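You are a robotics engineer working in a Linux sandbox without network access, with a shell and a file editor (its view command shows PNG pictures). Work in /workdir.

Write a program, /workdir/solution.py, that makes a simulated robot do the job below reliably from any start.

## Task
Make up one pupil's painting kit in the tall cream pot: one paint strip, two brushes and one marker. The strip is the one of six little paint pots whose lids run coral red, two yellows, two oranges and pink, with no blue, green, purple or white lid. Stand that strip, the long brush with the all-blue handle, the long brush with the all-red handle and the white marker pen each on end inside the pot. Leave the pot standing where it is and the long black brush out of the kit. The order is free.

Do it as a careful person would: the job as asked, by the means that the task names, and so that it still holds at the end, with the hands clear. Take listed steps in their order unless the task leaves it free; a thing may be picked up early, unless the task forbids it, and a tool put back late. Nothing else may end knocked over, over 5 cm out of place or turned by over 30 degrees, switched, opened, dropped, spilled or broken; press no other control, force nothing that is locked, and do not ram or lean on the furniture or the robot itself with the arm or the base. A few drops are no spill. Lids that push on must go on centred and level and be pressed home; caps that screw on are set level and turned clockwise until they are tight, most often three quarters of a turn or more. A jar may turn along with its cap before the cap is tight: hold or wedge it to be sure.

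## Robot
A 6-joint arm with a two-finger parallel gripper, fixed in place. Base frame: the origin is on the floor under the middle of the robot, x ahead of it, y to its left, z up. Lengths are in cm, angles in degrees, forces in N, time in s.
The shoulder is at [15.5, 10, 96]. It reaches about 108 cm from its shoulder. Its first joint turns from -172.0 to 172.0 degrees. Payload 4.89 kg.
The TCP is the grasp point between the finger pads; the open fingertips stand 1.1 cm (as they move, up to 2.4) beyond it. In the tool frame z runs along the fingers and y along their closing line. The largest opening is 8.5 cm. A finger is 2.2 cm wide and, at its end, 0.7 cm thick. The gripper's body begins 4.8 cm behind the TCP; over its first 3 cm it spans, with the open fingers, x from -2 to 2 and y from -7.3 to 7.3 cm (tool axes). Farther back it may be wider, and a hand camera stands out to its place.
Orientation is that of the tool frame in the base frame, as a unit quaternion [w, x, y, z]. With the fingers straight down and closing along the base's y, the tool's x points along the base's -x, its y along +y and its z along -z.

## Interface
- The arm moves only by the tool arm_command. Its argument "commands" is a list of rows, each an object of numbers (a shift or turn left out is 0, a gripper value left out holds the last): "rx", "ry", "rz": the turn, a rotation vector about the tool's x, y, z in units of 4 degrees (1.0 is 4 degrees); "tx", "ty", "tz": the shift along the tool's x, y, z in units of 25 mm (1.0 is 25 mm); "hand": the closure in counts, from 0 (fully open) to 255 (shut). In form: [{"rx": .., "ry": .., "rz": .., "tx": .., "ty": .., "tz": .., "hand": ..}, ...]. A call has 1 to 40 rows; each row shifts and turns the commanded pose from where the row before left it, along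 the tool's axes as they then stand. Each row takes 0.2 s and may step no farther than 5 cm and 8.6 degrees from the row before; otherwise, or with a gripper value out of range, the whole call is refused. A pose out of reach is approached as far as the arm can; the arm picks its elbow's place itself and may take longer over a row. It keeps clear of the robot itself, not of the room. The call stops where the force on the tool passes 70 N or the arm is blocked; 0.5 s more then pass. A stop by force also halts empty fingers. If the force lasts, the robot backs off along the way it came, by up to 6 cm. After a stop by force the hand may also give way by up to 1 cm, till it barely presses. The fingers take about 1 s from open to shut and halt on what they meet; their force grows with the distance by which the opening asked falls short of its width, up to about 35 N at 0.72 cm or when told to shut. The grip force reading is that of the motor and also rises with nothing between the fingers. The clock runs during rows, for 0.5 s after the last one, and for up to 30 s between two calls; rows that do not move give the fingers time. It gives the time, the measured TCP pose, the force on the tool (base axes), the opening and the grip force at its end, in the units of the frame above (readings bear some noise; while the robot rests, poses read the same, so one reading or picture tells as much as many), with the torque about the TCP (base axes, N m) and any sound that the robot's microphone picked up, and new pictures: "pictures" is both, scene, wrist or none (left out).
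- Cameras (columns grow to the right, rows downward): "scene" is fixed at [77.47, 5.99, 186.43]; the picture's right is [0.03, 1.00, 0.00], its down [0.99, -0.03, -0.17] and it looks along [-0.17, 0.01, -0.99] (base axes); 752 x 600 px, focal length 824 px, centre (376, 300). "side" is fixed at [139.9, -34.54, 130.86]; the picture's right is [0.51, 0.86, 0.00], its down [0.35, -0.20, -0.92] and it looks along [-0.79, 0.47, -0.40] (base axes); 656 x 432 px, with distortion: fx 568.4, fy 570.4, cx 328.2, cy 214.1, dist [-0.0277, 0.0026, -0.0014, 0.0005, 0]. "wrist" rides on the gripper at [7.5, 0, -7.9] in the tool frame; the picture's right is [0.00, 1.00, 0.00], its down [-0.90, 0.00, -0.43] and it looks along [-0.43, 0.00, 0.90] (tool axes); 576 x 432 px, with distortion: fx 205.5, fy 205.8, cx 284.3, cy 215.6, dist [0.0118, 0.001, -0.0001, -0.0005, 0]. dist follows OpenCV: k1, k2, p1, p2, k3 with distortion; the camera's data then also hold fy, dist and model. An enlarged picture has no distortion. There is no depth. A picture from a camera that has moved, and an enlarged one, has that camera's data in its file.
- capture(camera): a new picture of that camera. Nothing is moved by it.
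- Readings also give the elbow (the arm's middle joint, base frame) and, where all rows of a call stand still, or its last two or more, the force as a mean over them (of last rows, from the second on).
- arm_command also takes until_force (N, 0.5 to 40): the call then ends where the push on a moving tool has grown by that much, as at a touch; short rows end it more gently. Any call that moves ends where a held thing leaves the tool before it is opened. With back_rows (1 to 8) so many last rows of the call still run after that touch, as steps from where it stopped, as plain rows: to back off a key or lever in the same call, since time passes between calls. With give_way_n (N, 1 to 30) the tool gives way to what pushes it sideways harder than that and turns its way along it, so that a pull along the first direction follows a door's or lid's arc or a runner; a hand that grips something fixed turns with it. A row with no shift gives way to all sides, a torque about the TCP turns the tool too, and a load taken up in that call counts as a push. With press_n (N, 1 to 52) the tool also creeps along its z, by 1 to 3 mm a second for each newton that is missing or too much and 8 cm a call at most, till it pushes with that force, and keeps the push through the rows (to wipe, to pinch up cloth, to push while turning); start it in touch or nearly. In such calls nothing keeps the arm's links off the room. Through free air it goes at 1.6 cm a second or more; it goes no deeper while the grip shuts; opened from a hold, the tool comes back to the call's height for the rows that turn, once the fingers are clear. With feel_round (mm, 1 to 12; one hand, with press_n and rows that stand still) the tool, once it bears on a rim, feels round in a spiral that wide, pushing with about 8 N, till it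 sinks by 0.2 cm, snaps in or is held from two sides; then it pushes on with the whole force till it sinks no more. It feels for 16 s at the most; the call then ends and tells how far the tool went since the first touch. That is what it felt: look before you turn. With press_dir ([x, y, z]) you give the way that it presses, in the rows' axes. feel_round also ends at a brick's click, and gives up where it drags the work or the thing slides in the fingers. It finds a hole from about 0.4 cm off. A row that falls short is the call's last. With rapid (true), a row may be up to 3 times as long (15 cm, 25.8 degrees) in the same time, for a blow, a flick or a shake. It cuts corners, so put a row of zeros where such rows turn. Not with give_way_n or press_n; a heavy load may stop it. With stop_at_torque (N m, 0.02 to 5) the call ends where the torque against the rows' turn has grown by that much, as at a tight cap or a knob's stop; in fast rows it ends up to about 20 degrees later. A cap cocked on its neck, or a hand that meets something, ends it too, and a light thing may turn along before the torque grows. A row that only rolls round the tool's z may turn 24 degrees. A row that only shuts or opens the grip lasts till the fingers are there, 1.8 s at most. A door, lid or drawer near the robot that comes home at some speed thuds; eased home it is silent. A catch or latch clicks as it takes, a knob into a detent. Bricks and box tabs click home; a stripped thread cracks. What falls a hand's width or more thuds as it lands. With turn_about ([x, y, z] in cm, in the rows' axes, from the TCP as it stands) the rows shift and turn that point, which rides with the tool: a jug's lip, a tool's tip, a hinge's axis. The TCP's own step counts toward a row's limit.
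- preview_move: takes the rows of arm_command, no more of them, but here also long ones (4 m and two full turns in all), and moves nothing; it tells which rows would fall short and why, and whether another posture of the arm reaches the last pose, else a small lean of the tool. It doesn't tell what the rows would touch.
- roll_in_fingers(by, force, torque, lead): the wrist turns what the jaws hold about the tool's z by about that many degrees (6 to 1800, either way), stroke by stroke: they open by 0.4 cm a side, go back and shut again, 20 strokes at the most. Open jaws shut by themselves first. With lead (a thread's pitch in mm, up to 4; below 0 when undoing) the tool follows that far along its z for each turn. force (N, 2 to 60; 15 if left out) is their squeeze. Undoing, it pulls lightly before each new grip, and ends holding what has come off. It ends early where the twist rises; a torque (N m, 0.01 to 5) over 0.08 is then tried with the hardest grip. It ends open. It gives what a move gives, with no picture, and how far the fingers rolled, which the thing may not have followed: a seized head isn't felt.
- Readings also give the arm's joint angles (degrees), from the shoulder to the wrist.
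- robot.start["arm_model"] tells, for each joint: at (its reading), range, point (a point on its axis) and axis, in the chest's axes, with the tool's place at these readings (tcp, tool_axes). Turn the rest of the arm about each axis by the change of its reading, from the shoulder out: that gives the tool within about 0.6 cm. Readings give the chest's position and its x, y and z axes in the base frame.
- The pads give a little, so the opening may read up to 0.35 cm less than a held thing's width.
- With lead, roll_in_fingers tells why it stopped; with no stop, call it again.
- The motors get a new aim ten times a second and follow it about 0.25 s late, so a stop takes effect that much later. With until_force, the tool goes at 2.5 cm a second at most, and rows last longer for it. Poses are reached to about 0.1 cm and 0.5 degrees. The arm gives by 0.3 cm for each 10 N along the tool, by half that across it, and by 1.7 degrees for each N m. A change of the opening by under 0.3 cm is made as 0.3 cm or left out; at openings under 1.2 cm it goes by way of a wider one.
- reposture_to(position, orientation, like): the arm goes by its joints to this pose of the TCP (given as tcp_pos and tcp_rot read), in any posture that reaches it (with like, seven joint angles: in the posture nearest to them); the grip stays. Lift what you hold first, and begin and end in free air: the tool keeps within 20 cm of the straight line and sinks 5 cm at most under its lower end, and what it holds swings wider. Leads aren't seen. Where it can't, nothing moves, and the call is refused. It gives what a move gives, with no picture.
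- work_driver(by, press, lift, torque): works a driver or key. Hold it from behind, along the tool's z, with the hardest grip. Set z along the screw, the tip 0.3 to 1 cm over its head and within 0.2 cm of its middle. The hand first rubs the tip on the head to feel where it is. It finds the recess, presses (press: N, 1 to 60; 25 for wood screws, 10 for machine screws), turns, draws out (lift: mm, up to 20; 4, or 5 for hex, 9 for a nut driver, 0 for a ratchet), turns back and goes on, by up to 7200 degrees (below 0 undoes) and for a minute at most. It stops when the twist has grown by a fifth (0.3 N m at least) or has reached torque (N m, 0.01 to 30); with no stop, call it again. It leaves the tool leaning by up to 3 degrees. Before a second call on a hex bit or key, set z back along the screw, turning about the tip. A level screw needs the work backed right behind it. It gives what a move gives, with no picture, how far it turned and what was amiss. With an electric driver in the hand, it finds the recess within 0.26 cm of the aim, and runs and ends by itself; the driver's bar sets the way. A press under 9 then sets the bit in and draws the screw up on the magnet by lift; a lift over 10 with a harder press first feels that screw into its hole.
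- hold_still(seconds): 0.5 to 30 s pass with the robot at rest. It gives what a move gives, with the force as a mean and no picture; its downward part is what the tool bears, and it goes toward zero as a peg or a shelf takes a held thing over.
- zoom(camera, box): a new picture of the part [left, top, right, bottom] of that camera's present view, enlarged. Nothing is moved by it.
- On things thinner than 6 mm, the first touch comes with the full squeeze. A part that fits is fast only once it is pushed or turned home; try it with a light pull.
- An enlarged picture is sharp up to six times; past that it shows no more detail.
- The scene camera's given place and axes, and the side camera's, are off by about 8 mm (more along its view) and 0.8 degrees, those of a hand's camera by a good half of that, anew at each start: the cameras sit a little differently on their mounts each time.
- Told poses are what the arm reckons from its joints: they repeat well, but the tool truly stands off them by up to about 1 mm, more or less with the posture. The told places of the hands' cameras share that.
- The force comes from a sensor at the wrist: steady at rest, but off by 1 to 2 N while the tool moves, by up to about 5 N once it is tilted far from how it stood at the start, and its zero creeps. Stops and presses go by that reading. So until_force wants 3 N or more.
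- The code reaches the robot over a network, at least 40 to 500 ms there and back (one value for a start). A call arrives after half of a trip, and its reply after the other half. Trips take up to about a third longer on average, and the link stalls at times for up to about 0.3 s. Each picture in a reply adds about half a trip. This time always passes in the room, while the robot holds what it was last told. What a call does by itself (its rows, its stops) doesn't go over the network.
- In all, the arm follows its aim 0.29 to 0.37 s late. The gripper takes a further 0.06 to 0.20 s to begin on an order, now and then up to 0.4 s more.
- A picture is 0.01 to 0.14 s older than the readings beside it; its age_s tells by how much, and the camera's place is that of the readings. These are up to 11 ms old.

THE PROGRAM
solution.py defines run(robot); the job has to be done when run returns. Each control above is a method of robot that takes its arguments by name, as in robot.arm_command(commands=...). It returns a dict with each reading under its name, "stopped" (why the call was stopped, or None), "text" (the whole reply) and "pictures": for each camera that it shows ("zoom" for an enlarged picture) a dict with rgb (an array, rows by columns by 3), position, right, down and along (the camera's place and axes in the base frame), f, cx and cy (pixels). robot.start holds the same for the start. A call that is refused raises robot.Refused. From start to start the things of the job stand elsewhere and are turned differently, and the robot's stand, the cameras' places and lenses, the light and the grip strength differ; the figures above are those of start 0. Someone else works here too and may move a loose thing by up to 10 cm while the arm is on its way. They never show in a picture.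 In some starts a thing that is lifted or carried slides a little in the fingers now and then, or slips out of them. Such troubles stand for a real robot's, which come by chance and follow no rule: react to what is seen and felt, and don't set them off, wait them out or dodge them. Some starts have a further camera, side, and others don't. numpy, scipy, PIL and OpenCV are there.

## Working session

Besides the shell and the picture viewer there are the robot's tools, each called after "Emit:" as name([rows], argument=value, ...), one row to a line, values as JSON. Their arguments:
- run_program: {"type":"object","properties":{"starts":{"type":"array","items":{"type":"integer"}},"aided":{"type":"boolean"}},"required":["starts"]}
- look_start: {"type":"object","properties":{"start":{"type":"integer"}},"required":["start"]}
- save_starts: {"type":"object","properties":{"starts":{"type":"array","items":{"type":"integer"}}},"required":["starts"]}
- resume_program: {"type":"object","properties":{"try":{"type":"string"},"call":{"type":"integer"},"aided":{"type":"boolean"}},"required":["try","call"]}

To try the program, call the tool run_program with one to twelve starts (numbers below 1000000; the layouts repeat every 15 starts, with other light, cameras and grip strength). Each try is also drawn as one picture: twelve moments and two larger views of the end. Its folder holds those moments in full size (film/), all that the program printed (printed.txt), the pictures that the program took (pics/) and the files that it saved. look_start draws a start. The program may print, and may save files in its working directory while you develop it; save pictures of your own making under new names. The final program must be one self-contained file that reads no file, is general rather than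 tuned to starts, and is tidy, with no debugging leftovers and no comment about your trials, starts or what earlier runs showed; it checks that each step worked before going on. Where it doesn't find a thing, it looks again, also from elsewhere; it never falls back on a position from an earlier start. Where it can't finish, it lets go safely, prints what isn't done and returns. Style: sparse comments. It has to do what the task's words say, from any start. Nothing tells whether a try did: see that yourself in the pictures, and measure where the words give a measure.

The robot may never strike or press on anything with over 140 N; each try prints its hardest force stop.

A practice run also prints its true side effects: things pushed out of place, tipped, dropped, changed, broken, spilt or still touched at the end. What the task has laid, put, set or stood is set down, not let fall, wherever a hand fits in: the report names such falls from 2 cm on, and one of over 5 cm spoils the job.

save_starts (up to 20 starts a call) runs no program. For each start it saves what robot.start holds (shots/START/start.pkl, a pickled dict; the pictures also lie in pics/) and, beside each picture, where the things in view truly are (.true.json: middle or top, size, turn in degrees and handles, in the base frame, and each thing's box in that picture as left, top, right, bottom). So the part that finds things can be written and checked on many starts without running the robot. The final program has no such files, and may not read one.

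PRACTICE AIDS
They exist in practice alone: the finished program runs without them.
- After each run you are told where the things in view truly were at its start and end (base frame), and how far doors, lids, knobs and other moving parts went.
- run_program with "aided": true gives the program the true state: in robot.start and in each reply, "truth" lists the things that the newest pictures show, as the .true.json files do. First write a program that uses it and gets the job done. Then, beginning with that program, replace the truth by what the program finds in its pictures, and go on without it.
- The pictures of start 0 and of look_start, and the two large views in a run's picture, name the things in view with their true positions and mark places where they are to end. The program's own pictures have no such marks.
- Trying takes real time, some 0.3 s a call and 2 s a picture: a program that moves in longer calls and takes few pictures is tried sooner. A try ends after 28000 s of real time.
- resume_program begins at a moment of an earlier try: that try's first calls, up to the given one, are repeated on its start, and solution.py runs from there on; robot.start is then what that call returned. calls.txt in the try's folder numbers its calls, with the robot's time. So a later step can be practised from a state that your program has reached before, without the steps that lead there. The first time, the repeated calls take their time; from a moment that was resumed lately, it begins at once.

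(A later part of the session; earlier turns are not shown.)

```bash
cd /workdir; cat dev/p0_head.py dev/p1_arm.py dev/p2_cam.py
```

```text
"""Stand the warm paint strip, the white marker and the blue and red brushes in the cream pot.

Lengths are in cm and angles in degrees, in the robot's base frame unless said otherwise.
"""
from dataclasses import dataclass
from functools import cached_property
from itertools import chain as chained, combinations, product

import cv2
import numpy as np
from scipy.optimize import least_squares
from scipy.spatial import cKDTree
from scipy.spatial.transform import Rotation

TABLE = 75.0
UP = np.array([0.0, 0.0, 1.0])


class Setback(Exception):
    """A step did not work; the thing is looked for and tried again."""


def norm(v):
    return np.linalg.norm(v, axis=-1)


def unit(v):
    return v / np.maximum(norm(v), 1e-9)[..., None]


def dot(a, b):
    return np.sum(a * b, axis=-1)


def heading(degrees):
    a = np.radians(degrees)
    return np.stack([np.cos(a), np.sin(a), np.zeros_like(a)], axis=-1)


def bearing(v):
    return np.degrees(np.arctan2(v[..., 1], v[..., 0]))


def frame(z, x):
    """Rotation(s) with the given z axis and an x axis as near to x as can be."""
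    z = unit(z)
    x = unit(x - dot(x, z)[..., None] * z)
    return np.stack(np.broadcast_arrays(x, np.cross(z, x), z), axis=-1)


def turned(R, v):
    return np.einsum("...ij,...j->...i", R, v)


def disc(radius, step):
    g = np.arange(-np.floor(radius / step), np.floor(radius / step) + 1) * step
    points = np.array([(x, y, 0.0) for x in g for y in g])
    return points[norm(points) <= radius + 1e-6]


# ---------------------------------------------------------------- arm

class Kinematics:
    """Closed-form joint angles of the arm, elbow up, with the link sizes of its told model."""

    def __init__(self, start):
        model = start["arm_model"]
        joints = [0, 1, 3, 4, 5, 6]
        base, shoulder, elbow, wrist1, wrist2, wrist3 = np.array(model["point"])[joints]
        axes = np.array(model["axis"])[joints]
        self.limits = np.array(model["range"])[joints]
        self.base = base + start["chest position"]
        self.upper = norm(np.cross(elbow - shoulder, axes[1]))
        self.fore = norm(np.cross(wrist1 - elbow, axes[1]))
        self.aside = (wrist2 - base) @ axes[1]
        self.wrist = (wrist2 - wrist3) @ axes[4]
        self.tool = (model["tcp"] - wrist2) @ axes[5]

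    def wrist_axes(self, p, z):
        centre = p - self.tool * z - self.base
        sine = np.minimum(self.aside / norm(centre[..., :2]), 1)
        pan = bearing(centre) - np.degrees(np.arcsin(sine))
        return centre, pan, unit(np.cross(z, heading(pan + 90)))

    def solve(self, p, R):
        """Joint angles, and the places of elbow, first wrist joint and wrist centre."""
        x, z = R[..., 0], R[..., 2]
        centre, pan, link = self.wrist_axes(p, z)
        out, side = heading(pan), heading(pan + 90)
        first = centre - self.wrist * link - self.aside * side
        cosine = (dot(first, first) - self.upper ** 2 - self.fore ** 2) / (2 * self.upper * self.fore)
        bend = np.arccos(np.clip(cosine, -1, 1))
        lift = (np.arctan2(dot(first, out), first[..., 2])
                - np.arctan2(self.fore * np.sin(bend), self.upper + self.fore * np.cos(bend)))
        pitch = lift + bend + np.arctan2(link[..., 2], dot(link, out))
        swing = np.arccos(np.clip(dot(z, side), -1, 1))
        roll = np.arctan2(dot(x, np.cross(link, z)), -dot(x, link))
        angles = np.degrees(np.stack([np.radians(pan), lift, bend, pitch, swing, roll], axis=-1))
        elbow = self.upper * (np.sin(lift)[..., None] * out + np.cos(lift)[..., None] * UP)
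        return angles, self.base + elbow, self.base + first, self.base + centre

    def slack(self, p, R):
        """Degrees left to the nearest joint stop or singular posture; negative if out of reach."""
        angles = self.solve(p, R)[0]
        low = np.maximum(self.limits[:, 0], [-180, -180, 14, -180, 18, -180])
        high = np.minimum(self.limits[:, 1], [180, 180, 158, 260, 162, 180])
        return np.minimum(angles - low, high - angles).min(axis=-1) - 2

    def path(self, start, goal, share):
        """Poses at these shares of a straight way on which the last joint turns evenly."""
        (p0, R0), (p1, R1) = start, goal
        t = np.asarray(share)[:, None]
        p = p0 + t * (p1 - p0)
        z = unit(R0[:, 2] + t * (R1[:, 2] - R0[:, 2]))
        roll0, roll1 = self.solve(p0, R0)[0][5], self.solve(p1, R1)[0][5]
        roll = np.radians(roll0 + t * (roll1 - roll0))
        link = self.wrist_axes(p, z)[2]
        return p, frame(z, np.sin(roll) * np.cross(link, z) - np.cos(roll) * link)


class Arm:
    def __init__(self, robot):
        self.robot = robot
        self.kin = Kinematics(robot.start)
        self.state = robot.start

    @property
    def pose(self):
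        w, x, y, z = self.state["tcp_rot"]
        return np.array(self.state["tcp_pos"], float), Rotation.from_quat([x, y, z, w]).as_matrix()

    @property
    def width(self):
        return self.state["width"]

    def rows(self, start, goal, step):
        count = max(1, int(np.ceil(norm(goal[0] - start[0]) / step)))
        while True:
            p, R = self.kin.path(start, goal, np.linspace(0, 1, count + 1))
            back = R[:-1].transpose(0, 2, 1)
            turns = Rotation.from_matrix(back @ R[1:]).as_rotvec(degrees=True)
            if norm(turns).max() <= 8:
                break
            count += 1
            if count > 200:
                raise Setback("the way leads through a singular posture")
        values = np.hstack([turned(back, np.diff(p, axis=0)) / 2.5, turns / 4])
        return [dict(zip(("tx", "ty", "tz", "rx", "ry", "rz"), row.tolist())) for row in values]

    def send(self, rows, **options):
        for first in range(0, len(rows), 40):
            self.state = self.robot.arm_command(commands=rows[first:first + 40], **options)
            if self.state["stopped"]:
                break
        return self.state["stopped"]

    def move(self, *poses, step=4.0, **options):
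        """Go through the poses; gives the reason if the move was stopped."""
        poses = [self.pose, *poses]
        rows = [row for a, b in zip(poses, poses[1:]) for row in self.rows(a, b, step)]
        return self.send(rows, **options)

    def shift(self, by, **options):
        p, R = self.pose
        return self.move((p + by, R), **options)

    def open_to(self, width):
        counts = np.interp(width, [0, 0.8, 2.9, 8.5], [255, 230, 170, 0])
        self.send([{"hand": int(round(counts))}])


# ---------------------------------------------------------------- cameras

class View:
    """A picture without distortion; `mount` is the shift and turn that corrects its told pose."""

    def __init__(self, picture, camera, mount):
        self.rgb, self.camera, self.mount = picture["rgb"], camera, mount
        self.f, self.centre = picture["f"], np.array([picture["cx"], picture["cy"]]) - 0.5
        self.told_eye = np.array(picture["position"], float)
        self.told_axes = frame(np.array(picture["along"]), np.array(picture["right"]))

    @cached_property
    def colours(self):
        return colour_maps(self.rgb)

    @property
    def eye(self):
        return self.told_eye + self.told_axes @ self.mount[:3]

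    @property
    def axes(self):
        return self.told_axes @ Rotation.from_rotvec(self.mount[3:], degrees=True).as_matrix()

    def project(self, points):
        local = (points - self.eye) @ self.axes
        return self.centre + self.f * local[..., :2] / np.maximum(local[..., 2:], 1e-3)

    def on_level(self, pixels, z):
        flat = (pixels - self.centre) / self.f
        rays = np.concatenate([flat, np.ones_like(flat[..., :1])], axis=-1) @ self.axes.T
        return self.eye + rays * ((z - self.eye[2]) / np.minimum(rays[..., 2], -1e-3))[..., None]

    def shows(self, points):
        pixels = self.project(points)
        return np.all((pixels > 1) & (pixels < np.array(self.rgb.shape[1::-1]) - 2), axis=-1)

    def plan(self, grid):
        """Grey picture resampled at a grid of places, and where it is valid."""
        grey = cv2.cvtColor(self.rgb, cv2.COLOR_RGB2GRAY)
        pixels = self.project(grid).astype(np.float32)
        return cv2.remap(grey, pixels, None, cv2.INTER_CUBIC, borderMode=cv2.BORDER_REPLICATE), self.shows(grid)


def table_grid(centre, half, step, along=heading(0)):
    g = np.arange(-half, half, step)
    across = np.cross(UP, along)
    return centre * [1, 1, 0] + TABLE * UP + g[None, :, None] * along + g[:, None, None] * across


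def shared_marks(views, centre):
    """Pixel pairs that show the same spot of the table in two views."""
    grid = table_grid(centre, 36, 0.125)
    sift = cv2.SIFT_create(3000, contrastThreshold=0.015)
    marks = []
    for view in views:
        picture, valid = view.plan(grid)
        keys, codes = sift.detectAndCompute(picture, cv2.erode(np.uint8(valid), np.ones((13, 13))))
        spots = np.array([key.pt for key in keys]).reshape(-1, 2) * 0.125
        marks.append((grid[0, 0] + np.pad(spots, ((0, 0), (0, 1))), codes))
    pairs = []
    for (a, (spots_a, codes_a)), (b, (spots_b, codes_b)) in combinations(zip(views, marks), 2):
        if min(len(spots_a), len(spots_b)) < 20:
            continue
        near = norm(spots_a[:, None, :2] - spots_b[None, :, :2]) < 7
        found = cv2.BFMatcher().knnMatch(codes_a, codes_b, k=2, mask=np.uint8(near))
        good = [m[0] for m in found if len(m) == 2 and m[0].distance < 0.7 * m[1].distance]
        if len(good) < 15:
            continue
        pa, pb = spots_a[[m.queryIdx for m in good]], spots_b[[m.trainIdx for m in good]]
        flat = cv2.findHomography(pa[:, :2], pb[:, :2], cv2.RANSAC, 0.13)[1].ravel() > 0
        if flat.sum() >= 12:
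            keep = np.flatnonzero(flat)[::flat.sum() // 150 + 1]
            pairs.append((a, a.project(pa[keep]), b, b.project(pb[keep])))
    return pairs


def calibrate(views, mounts, centre):
    """Correct the mounts, in place, so that all views agree about the table top."""
    spread = np.array([0.45] * 6 + [0.8] * 6)

    def misfit(values):
        mounts["wrist"][:], mounts["scene"][:] = values[:6], values[6:]
        gaps = [(a.on_level(pa, TABLE) - b.on_level(pb, TABLE))[:, :2].ravel() for a, pa, b, pb in pairs]
        return np.concatenate(gaps + [0.1 * values / spread])

    values = np.concatenate([mounts["wrist"], mounts["scene"]])
    for _ in range(2):
        pairs = shared_marks(views, centre)
        values = least_squares(misfit, values, loss="cauchy", f_scale=0.1).x
        gaps = misfit(values)
    return sum(len(pair[1]) for pair in pairs), np.median(np.abs(gaps))


def stereo(a, b, centre):
    """Points that stand above the table, from two views taken at one height."""
    base = (b.eye - a.eye) * [1, 1, 0]
    step = 0.2
    grid = table_grid(centre, 48, step, unit(base))
    (left, seen_left), (right, seen_right) = a.plan(grid), b.plan(grid)
    matcher = cv2.StereoSGBM_create(-4, 48, 5, P1=200, P2=1600, disp12MaxDiff=1, preFilterCap=31,
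                                    uniquenessRatio=15, speckleWindowSize=40, speckleRange=1,
                                    mode=cv2.STEREO_SGBM_MODE_HH)
    shift = matcher.compute(left, right) / 16
    rows, columns = np.nonzero(seen_left & (shift > 0))
    shift = shift[rows, columns]
    both = seen_right[rows, np.maximum(columns - np.int32(shift) - 3, 0)]
    share = (shift * step / (shift * step + norm(base)))[both, None]
    spots = grid[rows[both], columns[both]]
    points = spots + share * (a.eye - spots)
    return points[points[:, 2] > TABLE + 0.9]


def relief(views, centre):
    """Raised places on which two of the stereo pairs agree."""
    clouds = [stereo(a, b, centre) for a, b in combinations(views, 2)]
    agreed = [a[cKDTree(b).query(a, distance_upper_bound=0.5)[0] < 1] for a, b in combinations(clouds, 2)]
    cells, counts = np.unique(np.round(np.vstack(agreed) / 0.7), axis=0, return_counts=True)
    return cells[counts >= 4] * 0.7
```

```bash
cd /workdir; cat dev/p3_see.py
```

```text
# ---------------------------------------------------------------- recognising things

def ramp(x, zero, one):
    return np.clip((x - zero) / (one - zero), 0, 1)


def colour_maps(rgb):
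    """How well each pixel fits each colour, after balancing the picture on the wood."""
    rgb = cv2.GaussianBlur(np.float32(rgb), None, 0.6) + 8
    red, blue = np.log(rgb[..., 0] / rgb[..., 1]), np.log(rgb[..., 2] / rgb[..., 1])
    wood = (red > 0.15) & (red < 0.5) & (blue < -0.4) & (blue > -0.9) & (rgb[..., 1] > 70)
    if wood.mean() > 0.05:
        rgb *= np.float32([184, 136, 74]) / np.median(rgb[wood], axis=0)
    red, blue = np.log(rgb[..., 0] / rgb[..., 1]), np.log(rgb[..., 2] / rgb[..., 1])
    least, most = rgb.min(axis=-1), rgb.max(axis=-1)
    plain = ramp(np.log(most / least), 0.65, 0.3)
    return {
        "blue": ramp(blue - red, 0.0, 0.3) * ramp(blue - red, 1.1, 0.85),
        "azure": ramp(blue - red, 0.3, 0.7),
        "red": ramp(red, 0.5, 0.8) * ramp(blue, -0.6, -0.35) * ramp(blue, 0.35, 0.15),
        "black": ramp(most, 120, 85) * plain * ramp(blue - red, 0.25, 0.1),
        "white": ramp(least, 90, 235),
        "steel": ramp(least, 85, 140),
        "pink": ramp(red, 0.25, 0.5) * ramp(blue, 0.0, 0.2),
        "lemon": ramp(red, 0.22, 0.12) * ramp(red, -0.25, -0.1) * ramp(blue, -0.3, -0.55),
        "yellow": ramp(blue, -0.75, -1.05),
        "orange": ramp(red, 0.4, 0.52) * ramp(blue, -0.25, -0.5),
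        "paint": 1 - plain,
        "plain": plain,
        "clutter": 1 - ramp(red, 0.1, 0.2) * ramp(red, 0.7, 0.55) * ramp(blue, -0.25, -0.4),
        "cream": ramp(least, 70, 170) * plain,
    }


def sample(view, colour, points):
    pixels = np.float32(view.project(points)).reshape(-1, points.shape[-2], 2)
    parts = [cv2.remap(view.colours[colour], pixels[i:i + 30000], None, cv2.INTER_LINEAR)
             for i in range(0, len(pixels), 30000)]
    return np.vstack(parts).reshape(points.shape[:-1])


def climb(score, seeds, spread, starts=3, apart=1.0):
    """Cross-entropy search from the best few distinct seeds; gives the top and its score."""
    rng = np.random.default_rng(0)
    values = score(seeds)
    tops = []
    for _ in range(starts):
        if not np.isfinite(values.max()):
            break
        best = seeds[np.argmax(values)]
        values = np.where(norm(seeds - best) < apart, -np.inf, values)
        scatter = np.diag(np.broadcast_to(spread, best.shape) ** 2.0)
        for _ in range(14):
            tries = np.vstack([best, rng.multivariate_normal(best, scatter, 150)])
            results = score(tries)
            elite = tries[np.argsort(-results)[:15]]
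            scatter = 0.35 * scatter + 0.65 * (elite - best).T @ (elite - best) / len(elite)
            best = elite[0]
        tops.append((best, results.max()))
    return max(tops, key=lambda top: top[1])


@dataclass(eq=False)
class Kind:
    """A long thing. Probes are (colour, [along, across, weight] rows) around its axis."""
    name: str
    stations: tuple
    radii: tuple
    rest: float
    anchor: tuple
    sure: float
    probes: list
    holds: dict
    tilts: dict
    widths: tuple
    upside_down: float = 0.0

    @property
    def length(self):
        return self.stations[-1]

    def radius(self, along):
        return np.interp(along, self.stations, self.radii)

    def axis_of(self, ends):
        axis = unit(ends[..., 3:] - ends[..., :3])
        return (ends[..., :3] + ends[..., 3:] - self.length * axis) / 2, axis

    def match(self, ends, views, visible=None):
        """Mean colour evidence over the views for each pair of ends."""
        first, axis = self.axis_of(ends[:, None])
        total = np.zeros(len(ends))
        for view, (colour, probes) in product(views, self.probes):
            along, across, weight = probes.T
            points = first + along[:, None] * axis
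            points = points + across[:, None] * unit(np.cross(axis, first - view.eye))
            values = sample(view, colour, points)
            total += (values * visible(view, points) if visible else values) @ weight
        return total / len(views)

    def fit(self, seeds, views, penalty, spread=0.3, visible=None, starts=3):
        def score(ends):
            first, axis = self.axis_of(ends)
            stretch = norm(ends[:, 3:] - ends[:, :3]) - self.length
            return self.match(ends, views, visible) - penalty(first, axis) - 0.02 * stretch ** 2

        ends, value = climb(score, seeds, spread, starts)
        return Rod(self, *self.axis_of(ends), value)


@dataclass
class Rod:
    kind: Kind
    first: np.ndarray
    axis: np.ndarray
    score: float = 0.0

    def at(self, along):
        return self.first + np.asarray(along, float)[..., None] * self.axis

    @property
    def ends(self):
        return self.at([0, self.kind.length])

    @property
    def middle(self):
        return self.at(self.kind.length / 2)

    def balls(self):
        along = np.linspace(0.5, self.kind.length - 0.5, int(self.kind.length))
        return np.column_stack([self.at(along), self.kind.radius(along)])

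    def distance(self, points):
        inset = 0.7 * self.kind.radii[0]
        along = np.clip((points - self.first) @ self.axis, inset, self.kind.length - inset)
        return norm(points - self.at(along)) - self.kind.radius(along)

    def gap(self, other):
        return min(norm(self.ends - ends).max() for ends in (other.ends, other.ends[::-1]))

    def carried(self, pose):
        return Rod(self.kind, pose[0] + pose[1] @ self.first, pose[1] @ self.axis, self.score)

    def seen_from(self, pose):
        return Rod(self.kind, (self.first - pose[0]) @ pose[1], self.axis @ pose[1], self.score)


def shaft_probes(low, high, stations, radii, weight):
    along = np.linspace(low + 0.3, high - 0.3, int((high - low) / 0.7) + 1)
    radius = np.interp(along, stations, radii)
    rows = [(s, side * offset, share) for s, r in zip(along, radius) for side in (-1, 1)
            for offset, share in ((0.3 * r, 1), (0.7 * r, 1), (r + 0.15, -1), (r + 0.45, -1.4))]
    tip = len(along) / 6
    rows += [(end + way * step, 0, share * tip) for end, way in ((low, 1), (high, -1))
             for step, share in ((0.15, 1), (0.5, 1), (-0.15, -1), (-0.5, -1))]
    rows = np.array(rows)
    rows[:, 2] *= weight / rows[rows[:, 2] > 0, 2].sum()
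    return rows


def lid_probes(along, weight):
    inner, outer = heading(np.arange(15, 360, 30)), heading(np.array([45, 70, 110, 135, 225, 250, 290, 315]))
    inner = inner * np.resize([0.45, 0.72], len(inner))[:, None]
    return np.vstack([inner + [along, 0, weight / len(inner)], 1.45 * outer + [along, 0, -weight / len(outer)]])


def brush(colour, length):
    handle = length - 3.55
    stations, radii = (0, 11.5, 14.5, handle, length - 1.2, length), (0.22, 0.46, 0.47, 0.42, 0.3, 0.2)
    probes = [(colour, shaft_probes(0, handle, stations, radii, 0.85)),
              ("steel", shaft_probes(handle, handle + 2.3, stations, radii, 0.15))]
    return Kind(f"{colour} brush", stations, radii, rest=0.42, anchor=(colour, 11.0), sure=0.2, probes=probes,
                holds={15.0: 0, 16.0: 0.3, 13.8: 0.4, 12.5: 1.2}, widths=(0.8, 1.1), upside_down=8,
                tilts={15: 0, 8: 0.1, 0: 0.2, 22: 0.8, -8: 1, -16: 2})


def marker():
    stations, radii = (0, 4.5, 9.5, 14.0), (0.55, 0.69, 0.69, 0.55)
    beside = np.array([(along, across, -0.03) for along in range(1, 14) for across in (-1.2, 1.2)])
    return Kind("white marker", stations, radii, rest=0.7, anchor=("white", 7.0), sure=0.45,
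                probes=[("white", shaft_probes(0, 14.0, stations, radii, 1.0)), ("azure", beside)],
                holds={12.0: 0, 11.3: 0.8}, widths=(1.15, 1.6),
                tilts={25: 0, 15: 0.2, 35: 0.6, 0: 0.6, -10: 1.5, -20: 2.5})


def strip():
    lids = 1.08 + 2.83 * np.arange(6)
    colours = ("red", "lemon", "yellow", "yellow", "orange", "pink")
    return Kind("paint strip", (0, 16.3), (1.25, 1.25), rest=1.5, anchor=("pink", lids[-1]), sure=0.25,
                probes=[(colour, lid_probes(along, 1 / 6)) for colour, along in zip(colours, lids)],
                holds={13.9: 0, 12.4: 1.0}, widths=(1.5, 2.9),
                tilts={25: 0, 15: 0.2, 35: 0.3, 0: 0.6, -10: 1.5, -20: 2.5})


KIT = (marker(), strip(), brush("blue", 21.1), brush("red", 20.7))
BLACK_BRUSH = brush("black", 20.3)


def fit_lying(kind, seeds, views, starts=3):
    """Things mostly lie flat, with bare wood to both sides."""
    along = np.linspace(0, kind.length, 12)[:, None]
    aside = (kind.radius(along) + 0.7) * [[[1]], [[-1]]]

    def penalty(first, axis):
        rise = np.stack([first[:, 2], first[:, 2] + kind.length * axis[:, 2]]) - TABLE - kind.rest
        flanks = first[:, None, None] + along * axis[:, None, None] + aside * np.cross(UP, axis)[:, None, None]
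        clutter = np.mean([sample(view, "clutter", flanks).mean(axis=-1).max(axis=-1) for view in views], axis=0)
        return 0.4 * clutter + (0.012 * np.abs(rise) + 0.2 * np.maximum(-rise - 0.25, 0)).sum(axis=0)

    return kind.fit(seeds, views, penalty, starts=starts)


def lying_seeds(kind, view, allowed):
    """Likely pairs of ends, through the ridges that the thing's telling colour makes in a view."""
    colour, along = kind.anchor
    level = TABLE + kind.rest
    size = int(3.0 * view.f / (view.eye[2] - level)) | 1
    ridge = cv2.morphologyEx(view.colours[colour], cv2.MORPH_TOPHAT, np.ones((size, size)))
    ridge = cv2.GaussianBlur(ridge, None, size / 14)
    rows, columns = np.nonzero(ridge > 0.12)
    promise = np.sqrt(np.abs(ridge)) * (1.2 - cv2.blur(view.colours["clutter"], (2 * size, 2 * size)))
    spots = view.on_level(np.stack([columns, rows], axis=-1)[np.argsort(-promise[rows, columns])], level)
    spots = spots[allowed(spots)]
    spots = spots[np.sort(np.unique(np.round(spots[:, :2] / 0.4), axis=0, return_index=True)[1])[:1200]]
    if not len(spots):
        return np.zeros((0, 6))
    axes = heading(np.arange(0, 360, 2.5))
    first = spots[:, None] - along * axes
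    aside = (kind.radii[1] + 0.7) * np.cross(UP, axes)
    worth = 0
    for colour, probes in kind.probes:
        for s in probes[probes[:, 2] > 0][::12, 0]:
            left, middle, right = (sample(view, colour, first + s * axes + k * aside) for k in (-1, 0, 1))
            worth = worth + middle - np.maximum(left, right)
    spot, turn = np.unravel_index(np.argsort(-worth.ravel())[:3000], worth.shape)
    return np.hstack([first[spot, turn], first[spot, turn] + kind.length * axes[turn]])


def find_lying(kind, views, allowed):
    seeds = np.vstack([lying_seeds(kind, view, allowed) for view in views[:2]])
    return fit_lying(kind, seeds, views, starts=4) if len(seeds) else None


POT_INNER, POT_OUTER, POT_FLOOR, POT_RIM = 3.1, 3.5, TABLE + 0.55, TABLE + 10.0


def rim_match(centres, views):
    ring = heading(np.arange(0, 360, 7.5))
    centres = np.pad(centres, ((0, 0), (0, 1)), constant_values=POT_RIM)[:, None]
    total = 0
    for view in views:
        inner, rim_in, rim_out, outer = (sample(view, "cream", centres + radius * ring) for radius in (
            POT_INNER - 0.17, POT_INNER + 0.12, POT_OUTER - 0.12, POT_OUTER + 0.17))
        mouth = sample(view, "plain", centres + disc(2.6, 0.8)).mean(axis=-1)
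        total += (rim_in - inner + rim_out - outer).mean(axis=-1) * (0.3 + 0.7 * mouth)
    return total / len(views)


def find_pot(views, seeds):
    centre, score = climb(lambda centres: rim_match(centres, views), seeds[:, :2], 0.15, starts=4)
    return np.append(centre, POT_RIM), score


def pot_seeds(view):
    size = int(4.0 * view.f / (view.eye[2] - POT_RIM)) | 1
    hollow = cv2.blur(view.colours["plain"] * (1 - view.colours["white"]), (size, size))
    hollow -= cv2.blur(view.colours["plain"] * (1 - view.colours["white"]), (3 * size, 3 * size))
    rows, columns = np.nonzero(hollow > 0.2)
    return view.on_level(np.stack([columns, rows], axis=-1), POT_RIM)


def jittered(rod, count, reach):
    rng = np.random.default_rng(0)
    scale = rng.uniform(0, 1, (count, 1)) ** 2 * reach
    return rod.ends.ravel() + scale * (np.tile(rng.normal(size=(count, 3)), 2) + 0.5 * rng.normal(size=(count, 6)))


def fit_near(rod, view):
    """The lying thing again, from close by; its heights stay as they were measured."""
    def penalty(first, axis):
        heights = np.stack([first[:, 2], first[:, 2] + rod.kind.length * axis[:, 2]], axis=-1)
        return 0.3 * norm(heights - rod.ends[:, 2]) ** 2

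    seeds = jittered(rod, 1500, 1.0)
    seeds[:, 2::3] = rod.ends[:, 2]
    return rod.kind.fit(seeds, [view], penalty, spread=0.15)


def fit_held(held, pose, views):
    """The thing between the pads, where it may have slid or swung; given in the tool's frame."""
    kind, before = held.kind, held.carried(pose)
    pad = np.array([0, 0, 1.2])
    rng = np.random.default_rng(0)
    scale = rng.uniform(0, 1, (3000, 1)) ** 2
    swing = Rotation.from_rotvec(scale * rng.normal(size=(3000, 3)) * [1, 25, 1], degrees=True)
    slide = scale * rng.normal(size=(3000, 3)) * [1.5, 0.1, 0.5]
    seeds = np.hstack([(swing.apply(end - pad) + pad + slide) @ pose[1].T + pose[0] for end in held.ends])

    def penalty(first, axis):
        moved = norm(first - before.first) + norm(first + kind.length * axis - before.ends[1])
        local = np.cross((first - pose[0]) @ pose[1] - pad, axis @ pose[1])
        return 0.015 * np.sqrt(moved + 0.1) + 0.1 * np.maximum(norm(local) - 1.5, 0) + 0.05 * norm(local[:, ::2]) ** 2

    return kind.fit(seeds, views, penalty, spread=0.15).seen_from(pose)


def fit_standing(kind, views, pot, before=None):
    """The pose that best shows the thing in the pot."""
    def visible(view, points):
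        depth = np.maximum(POT_RIM - points[..., 2:], 0)
        crossing = points + (view.eye - points) * depth / (view.eye[2] - points[..., 2:])
        return (depth[..., 0] == 0) | (norm((crossing - pot)[..., :2]) < POT_INNER - 0.1)

    def penalty(first, axis):
        foot = np.where(axis[:, 2:] > 0, first, first + kind.length * axis)
        slope = axis / np.where(np.abs(axis[:, 2:]) > 0.1, axis[:, 2:], 0.1)
        places = np.stack([foot, foot + slope * (POT_RIM - foot[:, 2:])])
        outside = np.maximum(norm((places - pot)[..., :2]) + 0.7 * kind.radii[0] - POT_INNER, 0).sum(axis=0)
        rise = foot[:, 2] - POT_FLOOR - 0.3 * kind.radii[0]
        return 0.3 * outside + 0.01 * np.abs(rise) + 0.2 * np.maximum(-rise - 0.2, 0)

    rng = np.random.default_rng(0)
    spots = pot + disc(POT_INNER - 0.7 * kind.radii[0], 0.1)
    feet, crossings = rng.choice(spots, 6000), rng.choice(spots, 6000)
    feet[:, 2] = POT_FLOOR + 6 * rng.uniform(0, 1, 6000) ** 6
    seeds = np.hstack([feet, feet + kind.length * unit(crossings - feet)])
    if before is None:
        seeds[::2] = np.roll(seeds[::2], 3, axis=1)
    else:
        seeds = np.vstack([np.roll(seeds, 3 * (before.axis[2] < 0), axis=1), jittered(before, 500, 0.6)])
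    return kind.fit(seeds, views, penalty, visible=visible, starts=4)
```

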